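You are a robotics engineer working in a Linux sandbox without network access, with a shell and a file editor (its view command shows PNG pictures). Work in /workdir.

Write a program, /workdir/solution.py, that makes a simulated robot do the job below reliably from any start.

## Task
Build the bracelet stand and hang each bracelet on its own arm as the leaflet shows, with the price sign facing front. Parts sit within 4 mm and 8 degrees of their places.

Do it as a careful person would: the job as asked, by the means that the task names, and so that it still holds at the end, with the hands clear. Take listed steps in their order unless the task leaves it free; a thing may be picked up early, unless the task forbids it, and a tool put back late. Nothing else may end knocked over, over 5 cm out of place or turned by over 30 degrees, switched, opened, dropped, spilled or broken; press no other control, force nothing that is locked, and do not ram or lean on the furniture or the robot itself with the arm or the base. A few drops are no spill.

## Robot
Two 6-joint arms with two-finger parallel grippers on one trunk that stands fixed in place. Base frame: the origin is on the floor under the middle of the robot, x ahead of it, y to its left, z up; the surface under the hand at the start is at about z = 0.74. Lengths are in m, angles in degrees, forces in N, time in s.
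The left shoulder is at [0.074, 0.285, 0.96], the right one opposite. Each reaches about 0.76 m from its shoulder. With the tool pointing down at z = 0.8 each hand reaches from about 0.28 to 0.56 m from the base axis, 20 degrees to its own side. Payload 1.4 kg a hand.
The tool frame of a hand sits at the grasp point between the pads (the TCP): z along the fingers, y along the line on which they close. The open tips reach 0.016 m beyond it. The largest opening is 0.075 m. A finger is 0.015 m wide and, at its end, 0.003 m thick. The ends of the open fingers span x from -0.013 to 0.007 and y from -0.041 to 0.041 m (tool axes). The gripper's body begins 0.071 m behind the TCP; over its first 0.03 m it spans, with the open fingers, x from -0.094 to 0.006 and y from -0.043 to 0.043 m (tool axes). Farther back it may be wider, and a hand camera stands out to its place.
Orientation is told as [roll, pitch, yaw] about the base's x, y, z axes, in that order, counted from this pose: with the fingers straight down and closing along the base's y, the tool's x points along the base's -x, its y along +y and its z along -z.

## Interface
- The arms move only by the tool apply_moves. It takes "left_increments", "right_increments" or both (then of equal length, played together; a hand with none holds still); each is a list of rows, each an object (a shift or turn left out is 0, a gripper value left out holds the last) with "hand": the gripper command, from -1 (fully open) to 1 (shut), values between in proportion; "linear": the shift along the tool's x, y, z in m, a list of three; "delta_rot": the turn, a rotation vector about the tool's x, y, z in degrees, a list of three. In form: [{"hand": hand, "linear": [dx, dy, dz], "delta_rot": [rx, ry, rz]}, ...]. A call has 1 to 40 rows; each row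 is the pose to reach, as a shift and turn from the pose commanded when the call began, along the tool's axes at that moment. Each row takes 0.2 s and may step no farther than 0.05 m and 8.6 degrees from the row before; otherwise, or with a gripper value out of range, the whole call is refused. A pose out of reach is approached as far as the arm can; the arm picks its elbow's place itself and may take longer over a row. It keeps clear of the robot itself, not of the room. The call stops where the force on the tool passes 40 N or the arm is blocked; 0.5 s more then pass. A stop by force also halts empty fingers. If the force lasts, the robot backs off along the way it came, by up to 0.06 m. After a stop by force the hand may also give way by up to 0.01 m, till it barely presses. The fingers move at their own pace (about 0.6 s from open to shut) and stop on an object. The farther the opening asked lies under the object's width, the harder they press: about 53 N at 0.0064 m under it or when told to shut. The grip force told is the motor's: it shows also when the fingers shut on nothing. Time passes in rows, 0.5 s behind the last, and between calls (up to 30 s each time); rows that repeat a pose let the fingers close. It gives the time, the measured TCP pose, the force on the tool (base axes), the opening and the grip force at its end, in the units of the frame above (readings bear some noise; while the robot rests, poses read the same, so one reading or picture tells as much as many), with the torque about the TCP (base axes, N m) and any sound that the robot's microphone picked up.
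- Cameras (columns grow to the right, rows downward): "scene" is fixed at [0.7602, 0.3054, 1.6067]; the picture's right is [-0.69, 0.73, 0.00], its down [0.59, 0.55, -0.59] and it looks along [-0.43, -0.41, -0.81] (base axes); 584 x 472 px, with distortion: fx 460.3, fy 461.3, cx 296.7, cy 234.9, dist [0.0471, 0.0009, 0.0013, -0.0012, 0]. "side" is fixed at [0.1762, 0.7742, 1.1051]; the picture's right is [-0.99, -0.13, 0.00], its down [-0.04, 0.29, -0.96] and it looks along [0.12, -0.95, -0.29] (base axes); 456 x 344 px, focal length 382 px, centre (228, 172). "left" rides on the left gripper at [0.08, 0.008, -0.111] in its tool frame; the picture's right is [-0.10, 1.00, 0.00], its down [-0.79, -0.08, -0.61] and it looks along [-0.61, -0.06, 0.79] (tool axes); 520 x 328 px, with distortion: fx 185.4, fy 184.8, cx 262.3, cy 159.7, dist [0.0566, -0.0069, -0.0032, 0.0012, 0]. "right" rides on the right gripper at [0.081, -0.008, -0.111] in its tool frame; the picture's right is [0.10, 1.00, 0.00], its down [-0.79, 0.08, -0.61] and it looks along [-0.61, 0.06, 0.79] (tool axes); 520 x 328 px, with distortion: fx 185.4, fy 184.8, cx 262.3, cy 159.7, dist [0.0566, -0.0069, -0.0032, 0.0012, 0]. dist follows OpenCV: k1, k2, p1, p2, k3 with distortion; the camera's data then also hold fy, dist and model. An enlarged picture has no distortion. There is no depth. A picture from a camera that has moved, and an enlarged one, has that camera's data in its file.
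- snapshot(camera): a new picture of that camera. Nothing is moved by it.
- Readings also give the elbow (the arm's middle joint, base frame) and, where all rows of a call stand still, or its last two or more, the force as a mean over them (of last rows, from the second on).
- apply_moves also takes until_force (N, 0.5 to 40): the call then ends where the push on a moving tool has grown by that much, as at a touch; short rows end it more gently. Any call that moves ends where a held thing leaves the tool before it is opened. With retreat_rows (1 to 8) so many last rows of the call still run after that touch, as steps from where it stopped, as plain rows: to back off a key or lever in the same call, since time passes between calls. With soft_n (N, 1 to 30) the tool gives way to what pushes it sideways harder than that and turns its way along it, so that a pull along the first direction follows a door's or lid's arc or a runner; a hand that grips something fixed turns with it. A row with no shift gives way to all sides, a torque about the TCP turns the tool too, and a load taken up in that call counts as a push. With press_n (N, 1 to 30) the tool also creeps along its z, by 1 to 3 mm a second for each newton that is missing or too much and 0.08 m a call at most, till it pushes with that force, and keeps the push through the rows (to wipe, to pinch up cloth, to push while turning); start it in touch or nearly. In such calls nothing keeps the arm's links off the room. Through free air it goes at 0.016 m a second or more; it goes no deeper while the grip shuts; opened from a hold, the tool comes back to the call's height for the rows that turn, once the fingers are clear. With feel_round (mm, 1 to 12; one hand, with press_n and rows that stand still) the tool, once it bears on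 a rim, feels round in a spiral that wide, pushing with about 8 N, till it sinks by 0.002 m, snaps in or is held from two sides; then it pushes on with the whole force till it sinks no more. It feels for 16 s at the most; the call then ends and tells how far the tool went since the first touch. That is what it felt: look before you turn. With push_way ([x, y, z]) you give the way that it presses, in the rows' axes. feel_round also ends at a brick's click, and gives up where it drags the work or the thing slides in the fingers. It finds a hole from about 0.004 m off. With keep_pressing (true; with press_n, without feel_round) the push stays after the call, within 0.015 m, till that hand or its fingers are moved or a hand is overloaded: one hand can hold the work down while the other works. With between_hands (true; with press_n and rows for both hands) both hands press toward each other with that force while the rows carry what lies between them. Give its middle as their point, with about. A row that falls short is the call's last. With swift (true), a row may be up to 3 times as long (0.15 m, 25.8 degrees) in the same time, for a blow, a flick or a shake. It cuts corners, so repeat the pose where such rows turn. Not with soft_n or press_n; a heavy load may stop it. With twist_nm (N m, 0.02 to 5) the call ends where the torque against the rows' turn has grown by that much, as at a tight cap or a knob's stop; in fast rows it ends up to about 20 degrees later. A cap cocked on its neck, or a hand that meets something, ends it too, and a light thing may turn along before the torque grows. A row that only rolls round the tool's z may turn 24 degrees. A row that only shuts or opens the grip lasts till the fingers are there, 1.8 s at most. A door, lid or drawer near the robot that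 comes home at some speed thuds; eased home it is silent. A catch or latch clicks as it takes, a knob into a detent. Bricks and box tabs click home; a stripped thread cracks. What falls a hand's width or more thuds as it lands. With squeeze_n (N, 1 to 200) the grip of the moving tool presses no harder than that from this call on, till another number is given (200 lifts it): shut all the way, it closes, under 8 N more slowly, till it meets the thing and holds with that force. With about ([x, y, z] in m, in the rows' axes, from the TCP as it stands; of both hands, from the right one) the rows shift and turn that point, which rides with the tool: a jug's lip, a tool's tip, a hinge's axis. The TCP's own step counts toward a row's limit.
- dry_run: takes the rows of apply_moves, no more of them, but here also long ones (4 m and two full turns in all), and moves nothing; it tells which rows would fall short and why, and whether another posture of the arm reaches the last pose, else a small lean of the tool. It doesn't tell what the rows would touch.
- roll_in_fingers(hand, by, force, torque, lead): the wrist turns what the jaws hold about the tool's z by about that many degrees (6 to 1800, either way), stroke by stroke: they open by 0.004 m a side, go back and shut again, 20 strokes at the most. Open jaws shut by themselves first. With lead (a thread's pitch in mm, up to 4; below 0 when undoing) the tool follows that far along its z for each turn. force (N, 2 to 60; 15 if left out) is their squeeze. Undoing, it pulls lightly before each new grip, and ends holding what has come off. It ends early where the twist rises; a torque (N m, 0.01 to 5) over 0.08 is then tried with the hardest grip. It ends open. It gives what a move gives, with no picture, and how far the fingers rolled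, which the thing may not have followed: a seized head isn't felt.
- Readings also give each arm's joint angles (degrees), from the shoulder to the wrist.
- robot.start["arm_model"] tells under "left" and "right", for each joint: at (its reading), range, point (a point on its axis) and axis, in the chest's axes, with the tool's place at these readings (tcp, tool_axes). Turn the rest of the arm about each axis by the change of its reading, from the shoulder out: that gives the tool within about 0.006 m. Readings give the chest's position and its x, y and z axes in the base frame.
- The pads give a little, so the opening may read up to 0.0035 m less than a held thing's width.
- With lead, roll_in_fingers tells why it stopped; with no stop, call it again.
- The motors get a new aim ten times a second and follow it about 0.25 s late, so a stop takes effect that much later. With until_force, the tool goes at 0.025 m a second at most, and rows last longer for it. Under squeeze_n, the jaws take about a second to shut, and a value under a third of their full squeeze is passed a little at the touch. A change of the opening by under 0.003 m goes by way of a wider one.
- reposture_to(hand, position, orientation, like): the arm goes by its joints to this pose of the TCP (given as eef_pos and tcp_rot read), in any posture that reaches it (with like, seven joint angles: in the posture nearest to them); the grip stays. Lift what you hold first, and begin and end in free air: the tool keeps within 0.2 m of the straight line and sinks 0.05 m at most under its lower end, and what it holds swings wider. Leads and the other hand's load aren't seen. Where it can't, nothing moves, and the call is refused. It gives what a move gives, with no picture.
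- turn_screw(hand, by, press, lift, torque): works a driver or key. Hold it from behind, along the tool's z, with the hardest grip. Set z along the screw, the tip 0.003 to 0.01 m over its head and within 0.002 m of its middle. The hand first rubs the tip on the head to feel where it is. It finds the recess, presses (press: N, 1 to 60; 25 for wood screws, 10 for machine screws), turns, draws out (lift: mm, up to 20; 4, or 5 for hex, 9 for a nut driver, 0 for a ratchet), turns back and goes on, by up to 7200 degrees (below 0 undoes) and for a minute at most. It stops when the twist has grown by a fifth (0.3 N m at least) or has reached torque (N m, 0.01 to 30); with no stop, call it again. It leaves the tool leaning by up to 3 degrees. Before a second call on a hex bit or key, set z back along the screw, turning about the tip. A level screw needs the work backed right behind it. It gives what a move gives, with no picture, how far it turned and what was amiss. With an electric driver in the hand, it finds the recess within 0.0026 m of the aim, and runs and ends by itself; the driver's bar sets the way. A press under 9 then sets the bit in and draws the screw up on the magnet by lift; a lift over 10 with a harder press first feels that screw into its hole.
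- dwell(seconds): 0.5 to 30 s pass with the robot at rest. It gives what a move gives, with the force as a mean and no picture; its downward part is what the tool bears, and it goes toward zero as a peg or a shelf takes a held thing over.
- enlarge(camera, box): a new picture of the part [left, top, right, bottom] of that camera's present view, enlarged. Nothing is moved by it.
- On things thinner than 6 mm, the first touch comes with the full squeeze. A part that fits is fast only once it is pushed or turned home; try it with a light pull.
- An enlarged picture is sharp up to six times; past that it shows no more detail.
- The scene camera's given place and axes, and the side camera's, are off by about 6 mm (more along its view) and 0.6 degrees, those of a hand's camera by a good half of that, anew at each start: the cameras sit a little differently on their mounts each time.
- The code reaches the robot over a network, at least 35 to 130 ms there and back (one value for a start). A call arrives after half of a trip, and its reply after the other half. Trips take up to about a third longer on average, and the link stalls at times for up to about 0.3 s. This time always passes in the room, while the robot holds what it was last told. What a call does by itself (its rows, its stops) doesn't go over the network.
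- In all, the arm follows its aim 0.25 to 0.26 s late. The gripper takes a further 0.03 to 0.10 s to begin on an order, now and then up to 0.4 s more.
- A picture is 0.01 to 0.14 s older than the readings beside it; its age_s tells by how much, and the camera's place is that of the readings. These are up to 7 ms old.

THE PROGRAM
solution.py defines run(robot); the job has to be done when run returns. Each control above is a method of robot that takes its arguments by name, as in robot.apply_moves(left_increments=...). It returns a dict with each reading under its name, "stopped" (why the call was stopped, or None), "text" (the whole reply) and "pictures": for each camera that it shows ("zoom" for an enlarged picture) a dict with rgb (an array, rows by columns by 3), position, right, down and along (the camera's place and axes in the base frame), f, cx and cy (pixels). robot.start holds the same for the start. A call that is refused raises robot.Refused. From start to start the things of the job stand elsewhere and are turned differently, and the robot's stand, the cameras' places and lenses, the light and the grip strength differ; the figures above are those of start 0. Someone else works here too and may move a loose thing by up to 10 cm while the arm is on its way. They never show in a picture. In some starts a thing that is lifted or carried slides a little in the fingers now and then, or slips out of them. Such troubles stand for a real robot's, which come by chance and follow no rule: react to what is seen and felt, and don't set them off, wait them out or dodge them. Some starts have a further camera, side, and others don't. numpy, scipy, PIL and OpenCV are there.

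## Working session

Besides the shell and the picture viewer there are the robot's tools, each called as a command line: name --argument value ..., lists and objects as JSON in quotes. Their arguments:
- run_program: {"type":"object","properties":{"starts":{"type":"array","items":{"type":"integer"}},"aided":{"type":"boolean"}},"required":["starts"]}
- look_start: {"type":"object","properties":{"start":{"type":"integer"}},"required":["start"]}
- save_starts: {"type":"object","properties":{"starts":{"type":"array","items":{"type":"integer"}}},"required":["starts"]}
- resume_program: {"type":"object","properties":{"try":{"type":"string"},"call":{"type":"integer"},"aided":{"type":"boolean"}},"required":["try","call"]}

Start 0 reads:
t: 0.0
left_eef_pos: [0.2721, 0.0262, 0.9626]
left_tcp_rot: [0.3, -0.5, -0.8]
left_wrist_force: [0.0, 0.7, 0.0]
left_moment: [-0.01, 0.0, 0.0]
left_grip_width: 0.075
left_grip_force: 0.0
left_joint angles: [47.2, 22.8, 0.0, 80.9, 76.0, 90.6, 46.4]
left_elbow: [0.1429, 0.2099, 1.2028]
right_eef_pos: [0.3454, -0.3282, 0.9617]
right_tcp_rot: [0.5, -0.1, 1.2]
right_wrist_force: [0.5, 1.2, 0.6]
right_moment: [-0.03, 0.04, 0.01]
right_grip_width: 0.075
right_grip_force: 0.1
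right_joint angles: [-5.0, 12.8, 0.0, 94.5, 72.6, 89.5, -6.2]
right_elbow: [0.138, -0.3069, 1.2171]
chest position: [-0.0001, 0.0001, 0.9599]
chest axes: [[1.0, 0.0, 0.0], [0.0, 1.0, 0.0], [0.0, 0.0, 1.0]]
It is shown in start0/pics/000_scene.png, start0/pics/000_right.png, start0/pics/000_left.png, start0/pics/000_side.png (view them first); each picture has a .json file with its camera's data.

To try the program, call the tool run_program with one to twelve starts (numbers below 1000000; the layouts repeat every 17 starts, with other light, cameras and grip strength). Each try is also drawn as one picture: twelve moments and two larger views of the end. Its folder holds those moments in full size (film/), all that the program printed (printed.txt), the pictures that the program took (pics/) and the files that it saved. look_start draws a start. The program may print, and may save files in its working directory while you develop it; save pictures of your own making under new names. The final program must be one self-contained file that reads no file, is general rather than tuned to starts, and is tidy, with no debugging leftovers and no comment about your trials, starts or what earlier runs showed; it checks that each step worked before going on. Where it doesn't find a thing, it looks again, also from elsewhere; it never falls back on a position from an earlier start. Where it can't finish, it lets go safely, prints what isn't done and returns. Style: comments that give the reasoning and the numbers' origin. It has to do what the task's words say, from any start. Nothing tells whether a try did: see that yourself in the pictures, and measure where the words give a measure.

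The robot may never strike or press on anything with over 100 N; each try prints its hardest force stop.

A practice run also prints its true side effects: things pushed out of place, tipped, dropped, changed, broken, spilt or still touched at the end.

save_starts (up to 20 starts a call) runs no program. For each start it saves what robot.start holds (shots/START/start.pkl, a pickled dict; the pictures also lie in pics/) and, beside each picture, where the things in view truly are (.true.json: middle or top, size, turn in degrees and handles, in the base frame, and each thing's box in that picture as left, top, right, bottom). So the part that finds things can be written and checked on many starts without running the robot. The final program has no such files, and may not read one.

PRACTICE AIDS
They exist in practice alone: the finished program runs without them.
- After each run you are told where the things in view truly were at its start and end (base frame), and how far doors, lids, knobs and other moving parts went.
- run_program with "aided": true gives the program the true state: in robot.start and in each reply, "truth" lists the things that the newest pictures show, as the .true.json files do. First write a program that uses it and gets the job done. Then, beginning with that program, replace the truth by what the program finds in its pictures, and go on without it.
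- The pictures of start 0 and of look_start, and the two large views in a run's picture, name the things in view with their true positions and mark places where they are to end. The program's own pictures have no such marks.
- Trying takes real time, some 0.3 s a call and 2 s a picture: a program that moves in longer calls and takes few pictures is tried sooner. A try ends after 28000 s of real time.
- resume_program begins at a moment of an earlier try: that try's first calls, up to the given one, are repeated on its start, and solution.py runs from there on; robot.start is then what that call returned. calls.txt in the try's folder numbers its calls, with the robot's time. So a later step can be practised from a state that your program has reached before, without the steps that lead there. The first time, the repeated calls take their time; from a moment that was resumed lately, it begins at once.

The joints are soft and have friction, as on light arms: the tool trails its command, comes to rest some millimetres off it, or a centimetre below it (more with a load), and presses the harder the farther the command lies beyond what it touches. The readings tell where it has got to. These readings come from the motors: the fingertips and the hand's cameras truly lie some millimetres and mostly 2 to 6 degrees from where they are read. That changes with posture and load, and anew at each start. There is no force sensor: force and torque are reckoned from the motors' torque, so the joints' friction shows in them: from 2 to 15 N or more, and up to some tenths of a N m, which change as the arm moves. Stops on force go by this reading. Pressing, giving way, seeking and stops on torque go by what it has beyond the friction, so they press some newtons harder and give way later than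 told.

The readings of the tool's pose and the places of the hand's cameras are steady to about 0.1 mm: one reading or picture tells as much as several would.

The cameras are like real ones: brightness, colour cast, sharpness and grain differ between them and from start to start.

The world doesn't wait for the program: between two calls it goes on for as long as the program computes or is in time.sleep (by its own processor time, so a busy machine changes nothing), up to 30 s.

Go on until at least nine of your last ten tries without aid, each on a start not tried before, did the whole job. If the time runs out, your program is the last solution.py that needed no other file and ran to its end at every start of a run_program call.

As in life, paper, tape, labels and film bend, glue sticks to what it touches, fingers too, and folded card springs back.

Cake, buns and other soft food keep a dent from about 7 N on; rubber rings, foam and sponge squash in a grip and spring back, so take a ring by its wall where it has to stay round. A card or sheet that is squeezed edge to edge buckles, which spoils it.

```bash
cd /workdir; ls -laR . | head -50; for f in start0/pics/*.json; do echo $f; cat $f; echo; done; nproc; free -g; python3 -V
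```

```text
.:
total 16
drwxr-xr-x  4 agent agent 4096 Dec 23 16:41 .
drwxr-xr-x 22 root  root  4096 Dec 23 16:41 ..
drwxr-xr-x  2 agent agent 4096 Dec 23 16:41 pics
drwxr-xr-x  3 agent agent 4096 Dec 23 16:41 start0

./pics:
total 8
drwxr-xr-x 2 agent agent 4096 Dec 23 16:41 .
drwxr-xr-x 4 agent agent 4096 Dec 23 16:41 ..

./start0:
total 12
drwxr-xr-x 3 agent agent 4096 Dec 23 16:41 .
drwxr-xr-x 4 agent agent 4096 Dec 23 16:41 ..
drwxr-xr-x 2 agent agent 4096 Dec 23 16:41 pics

./start0/pics:
total 1276
drwxr-xr-x 2 agent agent   4096 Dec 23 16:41 .
drwxr-xr-x 3 agent agent   4096 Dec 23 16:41 ..
-rw-r--r-- 1 agent agent    276 Jan  1  1970 000_left.json
-rw-r--r-- 1 agent agent 269799 Jan  1  1970 000_left.png
-rw-r--r-- 1 agent agent    276 Jan  1  1970 000_right.json
-rw-r--r-- 1 agent agent 285113 Jan  1  1970 000_right.png
-rw-r--r-- 1 agent agent    276 Jan  1  1970 000_scene.json
-rw-r--r-- 1 agent agent 450823 Jan  1  1970 000_scene.png
-rw-r--r-- 1 agent agent    199 Jan  1  1970 000_side.json
-rw-r--r-- 1 agent agent 266379 Jan  1  1970 000_side.png
start0/pics/000_left.json
{"position": [0.1904, 0.0343, 1.0722], "right": [0.1133, 0.9936, 0.0047], "down": [0.7792, -0.0919, 0.62], "along": [0.6164, -0.0667, -0.7846], "f": 185.4, "cx": 262.3, "cy": 159.7, "fy": 184.8, "dist": [0.0566, -0.0069, -0.0032, 0.0012, 0], "model": "radial", "age_s": 0.031}
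start0/pics/000_right.json
{"position": [0.265, -0.3382, 1.0718], "right": [-0.1171, 0.9931, 0.0075], "down": [0.7831, 0.0877, 0.6157], "along": [0.6108, 0.078, -0.7879], "f": 185.4, "cx": 262.3, "cy": 159.7, "fy": 184.8, "dist": [0.0566, -0.0069, -0.0032, 0.0012, 0], "model": "radial", "age_s": 0.029}
start0/pics/000_scene.json
{"position": [0.7602, 0.3054, 1.6067], "right": [-0.6872, 0.7265, 0.0], "down": [0.5852, 0.5535, -0.5926], "along": [-0.4306, -0.4072, -0.8055], "f": 460.3, "cx": 296.7, "cy": 234.9, "fy": 461.3, "dist": [0.0471, 0.0009, 0.0013, -0.0012, 0], "model": "radial", "age_s": 0.043}
start0/pics/000_side.json
{"position": [0.1762, 0.7742, 1.1051], "right": [-0.9918, -0.1277, 0.0], "down": [-0.0368, 0.2855, -0.9577], "along": [0.1223, -0.9498, -0.2878], "f": 382.4, "cx": 228.0, "cy": 172.0, "age_s": 0.039}
2
               total        used        free      shared  buff/cache   available
Mem:               3           0           3           0           0           3
Swap:              0           0           0
Python 3.13.15
```

View /workdir/start0/pics/000_scene.png

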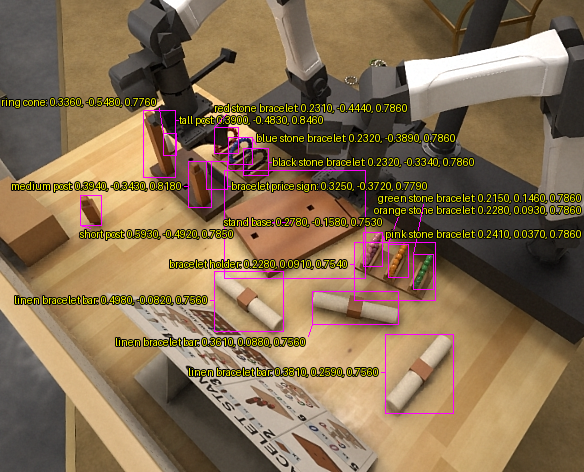

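View /workdir/start0/pics/000_right.png

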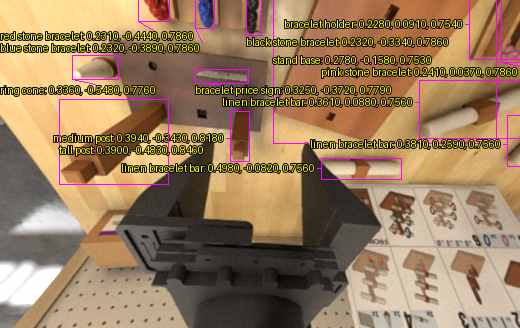

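View /workdir/start0/pics/000_left.png

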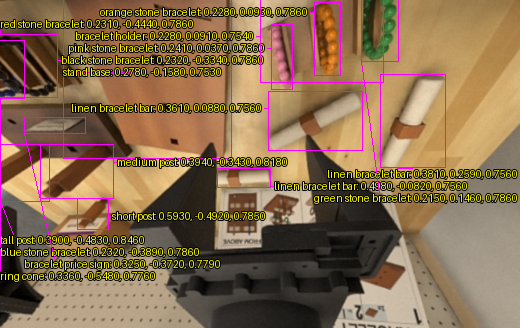

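View /workdir/start0/pics/000_side.png

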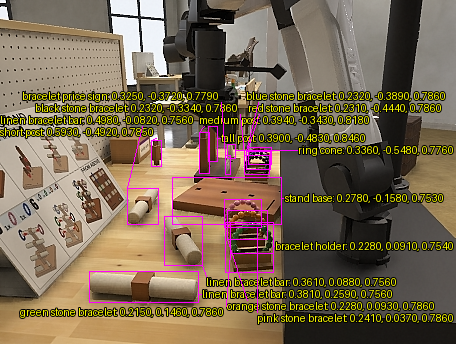

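save_starts --starts '[0,1,2,3,4,5,6,7,8,9,10,11,12,13,14,15,16]'

```text
shots/0: start.pkl, pics/000_scene.true.json, pics/000_right.true.json, pics/000_left.true.json, pics/000_side.true.json
shots/1: start.pkl, pics/000_scene.true.json, pics/000_right.true.json, pics/000_left.true.json, pics/000_side.true.json
shots/2: start.pkl, pics/000_scene.true.json, pics/000_right.true.json, pics/000_left.true.json, pics/000_side.true.json
shots/3: start.pkl, pics/000_scene.true.json, pics/000_right.true.json, pics/000_left.true.json, pics/000_side.true.json
shots/4: start.pkl, pics/000_scene.true.json, pics/000_right.true.json, pics/000_left.true.json, pics/000_side.true.json
shots/5: start.pkl, pics/000_scene.true.json, pics/000_right.true.json, pics/000_left.true.json, pics/000_side.true.json
shots/6: start.pkl, pics/000_scene.true.json, pics/000_right.true.json, pics/000_left.true.json, pics/000_side.true.json
shots/7: start.pkl, pics/000_scene.true.json, pics/000_right.true.json, pics/000_left.true.json, pics/000_side.true.json
shots/8: start.pkl, pics/000_scene.true.json, pics/000_right.true.json, pics/000_left.true.json, pics/000_side.true.json
shots/9: start.pkl, pics/000_scene.true.json, pics/000_right.true.json, pics/000_left.true.json, pics/000_side.true.json
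shots/10: start.pkl, pics/000_scene.true.json, pics/000_right.true.json, pics/000_left.true.json, pics/000_side.true.json
shots/11: start.pkl, pics/000_scene.true.json, pics/000_right.true.json, pics/000_left.true.json, pics/000_side.true.json
shots/12: start.pkl, pics/000_scene.true.json, pics/000_right.true.json, pics/000_left.true.json, pics/000_side.true.json
shots/13: start.pkl, pics/000_scene.true.json, pics/000_right.true.json, pics/000_left.true.json, pics/000_side.true.json
shots/14: start.pkl, pics/000_scene.true.json, pics/000_right.true.json, pics/000_left.true.json, pics/000_side.true.json
shots/15: start.pkl, pics/000_scene.true.json, pics/000_right.true.json, pics/000_left.true.json, pics/000_side.true.json
shots/16: start.pkl, pics/000_scene.true.json, pics/000_right.true.json, pics/000_left.true.json, pics/000_side.true.json
```

```bash
cd /workdir; ls; ls shots shots/0 shots/0/*; python3 -c "
import cv2, scipy, numpy, PIL; print(cv2.__version__, scipy.__version__, numpy.__version__, PIL.__version__)"; pip list 2>/dev/null; which gcc g++ cc
```

```text
pics
shots
start0
shots/0/start.pkl

shots:
0
1
10
11
12
13
14
15
16
2
3
4
5
6
7
8
9

shots/0:
pics
start.pkl

shots/0/pics:
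000_left.json
000_left.png
000_left.true.json
000_right.json
000_right.png
000_right.true.json
000_scene.json
000_scene.png
000_scene.true.json
000_side.json
000_side.png
000_side.true.json
4.12.0 1.16.1 2.3.5 12.3.0which: no gcc in (/usr/local/sbin:/usr/local/bin:/usr/sbin:/usr/bin:/sbin:/bin)
which: no g++ in (/usr/local/sbin:/usr/local/bin:/usr/sbin:/usr/bin:/sbin:/bin)
which: no cc in (/usr/local/sbin:/usr/local/bin:/usr/sbin:/usr/bin:/sbin:/bin)
```

```bash
cd /workdir; cat shots/0/pics/000_scene.true.json; echo; python3 -c "
import pickle
d=pickle.load(open('shots/0/start.pkl','rb'))
for k,v in d.items():
    if k=='pictures':
        for c,p in v.items(): print(c,{a:(b.shape if hasattr(b,'shape') else b) for a,b in p.items()})
    else: print(k, v)
"; python3 -c "
import pkgutil
print(sorted(m.name for m in pkgutil.iter_modules() if 'site-packages' in str(m.module_finder)))"
```

```text
{"time_s": 0.0, "things": [{"name": "stand base", "centre": [0.278, -0.158, 0.753], "size": [0.2, 0.26, 0.026], "yaw": -104.0, "tilt": 0, "foot_top_z": [0.74, 0.766], "box": [224, 170, 365, 278]}, {"name": "short post", "centre": [0.593, -0.492, 0.785], "size": [0.024, 0.024, 0.09], "yaw": 150.0, "tilt": 0, "foot_top_z": [0.74, 0.829], "box": [80, 195, 101, 225]}, {"name": "linen bracelet bar", "centre": [0.361, 0.088, 0.756], "size": [0.172, 0.033, 0.033], "yaw": -60.0, "tilt": 0, "foot_top_z": [0.74, 0.773], "box": [312, 291, 398, 324]}, {"name": "medium post", "centre": [0.394, -0.343, 0.818], "size": [0.024, 0.024, 0.144], "yaw": -91.0, "tilt": 0, "foot_top_z": [0.746, 0.89], "box": [188, 161, 211, 207]}, {"name": "linen bracelet bar", "centre": [0.381, 0.259, 0.756], "size": [0.172, 0.033, 0.033], "yaw": -1.0, "tilt": 0, "foot_top_z": [0.74, 0.773], "box": [385, 334, 453, 413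]}, {"name": "tall post", "centre": [0.39, -0.483, 0.846], "size": [0.024, 0.024, 0.199], "yaw": -91.0, "tilt": 0, "foot_top_z": [0.746, 0.945], "box": [143, 110, 175, 177]}, {"name": "linen bracelet bar", "centre": [0.498, -0.082, 0.756], "size": [0.172, 0.033, 0.033], "yaw": 93.0, "tilt": 0, "foot_top_z": [0.74, 0.773], "box": [214, 271, 283, 331]}, {"name": "red stone bracelet", "centre": [0.231, -0.444, 0.786], "size": [0.011, 0.08, 0.08], "yaw": -91.0, "tilt": 2, "foot_top_z": [0.746, 0.827], "box": [214, 127, 238, 153]}, {"name": "orange stone bracelet", "centre": [0.228, 0.093, 0.786], "size": [0.011, 0.08, 0.08], "yaw": -77.0, "tilt": 2, "foot_top_z": [0.746, 0.827], "box": [388, 244, 408, 277]}, {"name": "green stone bracelet", "centre": [0.215, 0.146, 0.786], "size": [0.011, 0.08, 0.08], "yaw": -77.0, "tilt": 2, "foot_top_z": [0.746, 0.827], "box": [413, 254, 433, 289]}, {"name": "black stone bracelet", "centre": [0.232, -0.334, 0.786], "size": [0.011, 0.08, 0.08], "yaw": -91.0, "tilt": 2, "foot_top_z": [0.746, 0.827], "box": [243, 148, 268, 175]}, {"name": "blue stone bracelet", "centre": [0.232, -0.389, 0.786], "size": [0.011, 0.08, 0.08], "yaw": -91.0, "tilt": 2, "foot_top_z": [0.746, 0.827], "box": [228, 137, 252, 164]}, {"name": "pink stone bracelet", "centre": [0.241, 0.037, 0.786], "size": [0.011, 0.08, 0.08], "yaw": -77.0, "tilt": 2, "foot_top_z": [0.746, 0.827], "box": [363, 232, 382, 266]}, {"name": "bracelet price sign", "centre": [0.325, -0.372, 0.779], "size": [0.07, 0.003, 0.05], "yaw": -91.0, "tilt": 0, "foot_top_z": [0.754, 0.804], "box": [206, 161, 227, 189]}, {"name": "ring cone", "centre": [0.336, -0.548, 0.776], "size": [0.028, 0.028, 0.072], "yaw": 177.0, "tilt": 0, "foot_top_z": [0.74, 0.812], "box": [163, 133, 176, 155]}, {"name": "bracelet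 holder", "centre": [0.228, 0.091, 0.754], "size": [0.156, 0.072, 0.029], "yaw": -77.0, "tilt": 0, "foot_top_z": [0.74, 0.769], "box": [354, 242, 435, 300]}]}
stopped None
text t: 0.0
left_eef_pos: [0.2721, 0.0262, 0.9626]
left_tcp_rot: [0.3, -0.5, -0.8]
left_wrist_force: [0.0, 0.7, 0.0]
left_moment: [-0.01, 0.0, 0.0]
left_grip_width: 0.075
left_grip_force: 0.0
left_joint angles: [47.2, 22.8, 0.0, 80.9, 76.0, 90.6, 46.4]
left_elbow: [0.1429, 0.2099, 1.2028]
right_eef_pos: [0.3454, -0.3282, 0.9617]
right_tcp_rot: [0.5, -0.1, 1.2]
right_wrist_force: [0.5, 1.2, 0.6]
right_moment: [-0.03, 0.04, 0.01]
right_grip_width: 0.075
right_grip_force: 0.1
right_joint angles: [-5.0, 12.8, 0.0, 94.5, 72.6, 89.5, -6.2]
right_elbow: [0.138, -0.3069, 1.2171]
chest position: [-0.0001, 0.0001, 0.9599]
chest axes: [[1.0, 0.0, 0.0], [0.0, 1.0, 0.0], [0.0, 0.0, 1.0]]
t 0.0
left_eef_pos [0.2721, 0.0262, 0.9626]
left_tcp_rot [0.3, -0.5, -0.8]
left_wrist_force [0.0, 0.7, 0.0]
left_moment [-0.01, 0.0, 0.0]
left_grip_width 0.075
left_grip_force 0.0
left_joint angles [47.2, 22.8, 0.0, 80.9, 76.0, 90.6, 46.4]
left_elbow [0.1429, 0.2099, 1.2028]
right_eef_pos [0.3454, -0.3282, 0.9617]
right_tcp_rot [0.5, -0.1, 1.2]
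right_wrist_force [0.5, 1.2, 0.6]
right_moment [-0.03, 0.04, 0.01]
right_grip_width 0.075
right_grip_force 0.1
right_joint angles [-5.0, 12.8, 0.0, 94.5, 72.6, 89.5, -6.2]
right_elbow [0.138, -0.3069, 1.2171]
chest position [-0.0001, 0.0001, 0.9599]
chest axes [[1.0, 0.0, 0.0], [0.0, 1.0, 0.0], [0.0, 0.0, 1.0]]
scene {'position': (3,), 'right': (3,), 'down': (3,), 'along': (3,), 'f': 460.3, 'cx': 296.7, 'cy': 234.9, 'fy': 461.3, 'dist': (5,), 'model': 'radial', 'age_s': 0.043, 'rgb': (472, 584, 3)}
right {'position': (3,), 'right': (3,), 'down': (3,), 'along': (3,), 'f': 185.4, 'cx': 262.3, 'cy': 159.7, 'fy': 184.8, 'dist': (5,), 'model': 'radial', 'age_s': 0.029, 'rgb': (328, 520, 3)}
left {'position': (3,), 'right': (3,), 'down': (3,), 'along': (3,), 'f': 185.4, 'cx': 262.3, 'cy': 159.7, 'fy': 184.8, 'dist': (5,), 'model': 'radial', 'age_s': 0.031, 'rgb': (328, 520, 3)}
side {'position': (3,), 'right': (3,), 'down': (3,), 'along': (3,), 'f': 382.4, 'cx': 228.0, 'cy': 172.0, 'age_s': 0.039, 'rgb': (344, 456, 3)}
arm_model {'left': {'at': [47.24, 22.84, 0.0, 80.94, 76.05, 90.56, 46.4], 'range': [[-148.0, 173.0], [-88.0, 118.0], [0.0, 0.0], [2.0, 175.0], [-88.0, 88.0], [2.0, 178.0], [-118.0, 118.0]], 'point': [[0.06, 0.3, -0.0409], [0.0736, 0.2853, 0.0], [0.0736, 0.2853, 0.0], [0.1431, 0.2101, 0.2433], [0.3144, 0.0249, 0.2433], [0.3414, -0.0043, 0.1694], [0.3149, 0.0249, 0.134]], 'axis': [[0.0, 0.0, -1.0], [0.7342, 0.6789, 0.0], [0.0, 0.0, 0.0], [0.7342, 0.6789, 0.0], [0.7342, 0.6789, 0.0], [0.6789, -0.7342, 0.0031], [-0.0093, -0.0044, 0.9999]], 'slides': [False, False, False, False, False, False, False], 'tcp': [0.2721, 0.0261, 0.0026], 'tool_axes': [[-0.9999, 0.0147, -0.0093], [0.0146, 0.9999, 0.0045], [0.0093, 0.0044, -0.9999]]}, 'right': {'at': [-5.02, 12.75, 0.0, 94.51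, 72.65, 89.45, -6.23], 'range': [[-148.0, 173.0], [-88.0, 118.0], [0.0, 0.0], [2.0, 175.0], [-88.0, 88.0], [2.0, 178.0], [-118.0, 118.0]], 'point': [[0.06, -0.3, -0.0409], [0.0799, -0.3017, 0.0], [0.0799, -0.3017, 0.0], [0.138, -0.3068, 0.2575], [0.3888, -0.3289, 0.2421], [0.4282, -0.3324, 0.1681], [0.389, -0.3286, 0.1328]], 'axis': [[0.0, 0.0, 1.0], [0.0876, 0.9962, 0.0], [0.0, 0.0, 0.0], [0.0876, 0.9962, 0.0], [0.0876, 0.9962, 0.0], [-0.9962, 0.0876, -0.0015], [0.0024, 0.0094, -1.0]], 'slides': [False, False, False, False, False, False, False], 'tcp': [0.3453, -0.3283, 0.0017], 'tool_axes': [[-0.9998, -0.0211, -0.0026], [-0.0211, 0.9997, 0.0093], [0.0024, 0.0094, -1.0]]}}
['OpenGL', 'PIL', 'absl', 'etils', 'fsspec', 'glfw', 'importlib_resources', 'mujoco', 'numpy', 'scipy', 'typing_extensions', 'zipp']
```

```bash
cd /workdir; mkdir -p v; cat > mont.py <<'E'
import pickle, cv2, numpy as np, sys
def mont(ims, cols):
    h=max(i.shape[0] for i in ims); w=max(i.shape[1] for i in ims)
    rows=(len(ims)+cols-1)//cols
    M=np.zeros((rows*h,cols*w,3),np.uint8)
    for k,i in enumerate(ims):
        M[k//cols*h:k//cols*h+i.shape[0],k%cols*w:k%cols*w+i.shape[1]]=i
    return M
def save(n,rgb): cv2.imwrite(n,np.ascontiguousarray(rgb[...,::-1]))
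def load(s): return pickle.load(open(f'/workdir/shots/{s}/start.pkl','rb'))
E
python3 -c "
from mont import *
d=load(0)
save('v/a.png',cv2.resize(d['pictures']['scene']['rgb'],None,fx=2.5,fy=2.5,interpolation=cv2.INTER_CUBIC))
save('v/b.png',mont([load(s)['pictures']['scene']['rgb'] for s in range(1,10)],3))
save('v/c.png',mont([load(s)['pictures']['scene']['rgb'] for s in range(10,17)],3))
"
```

```text
(no output)
```

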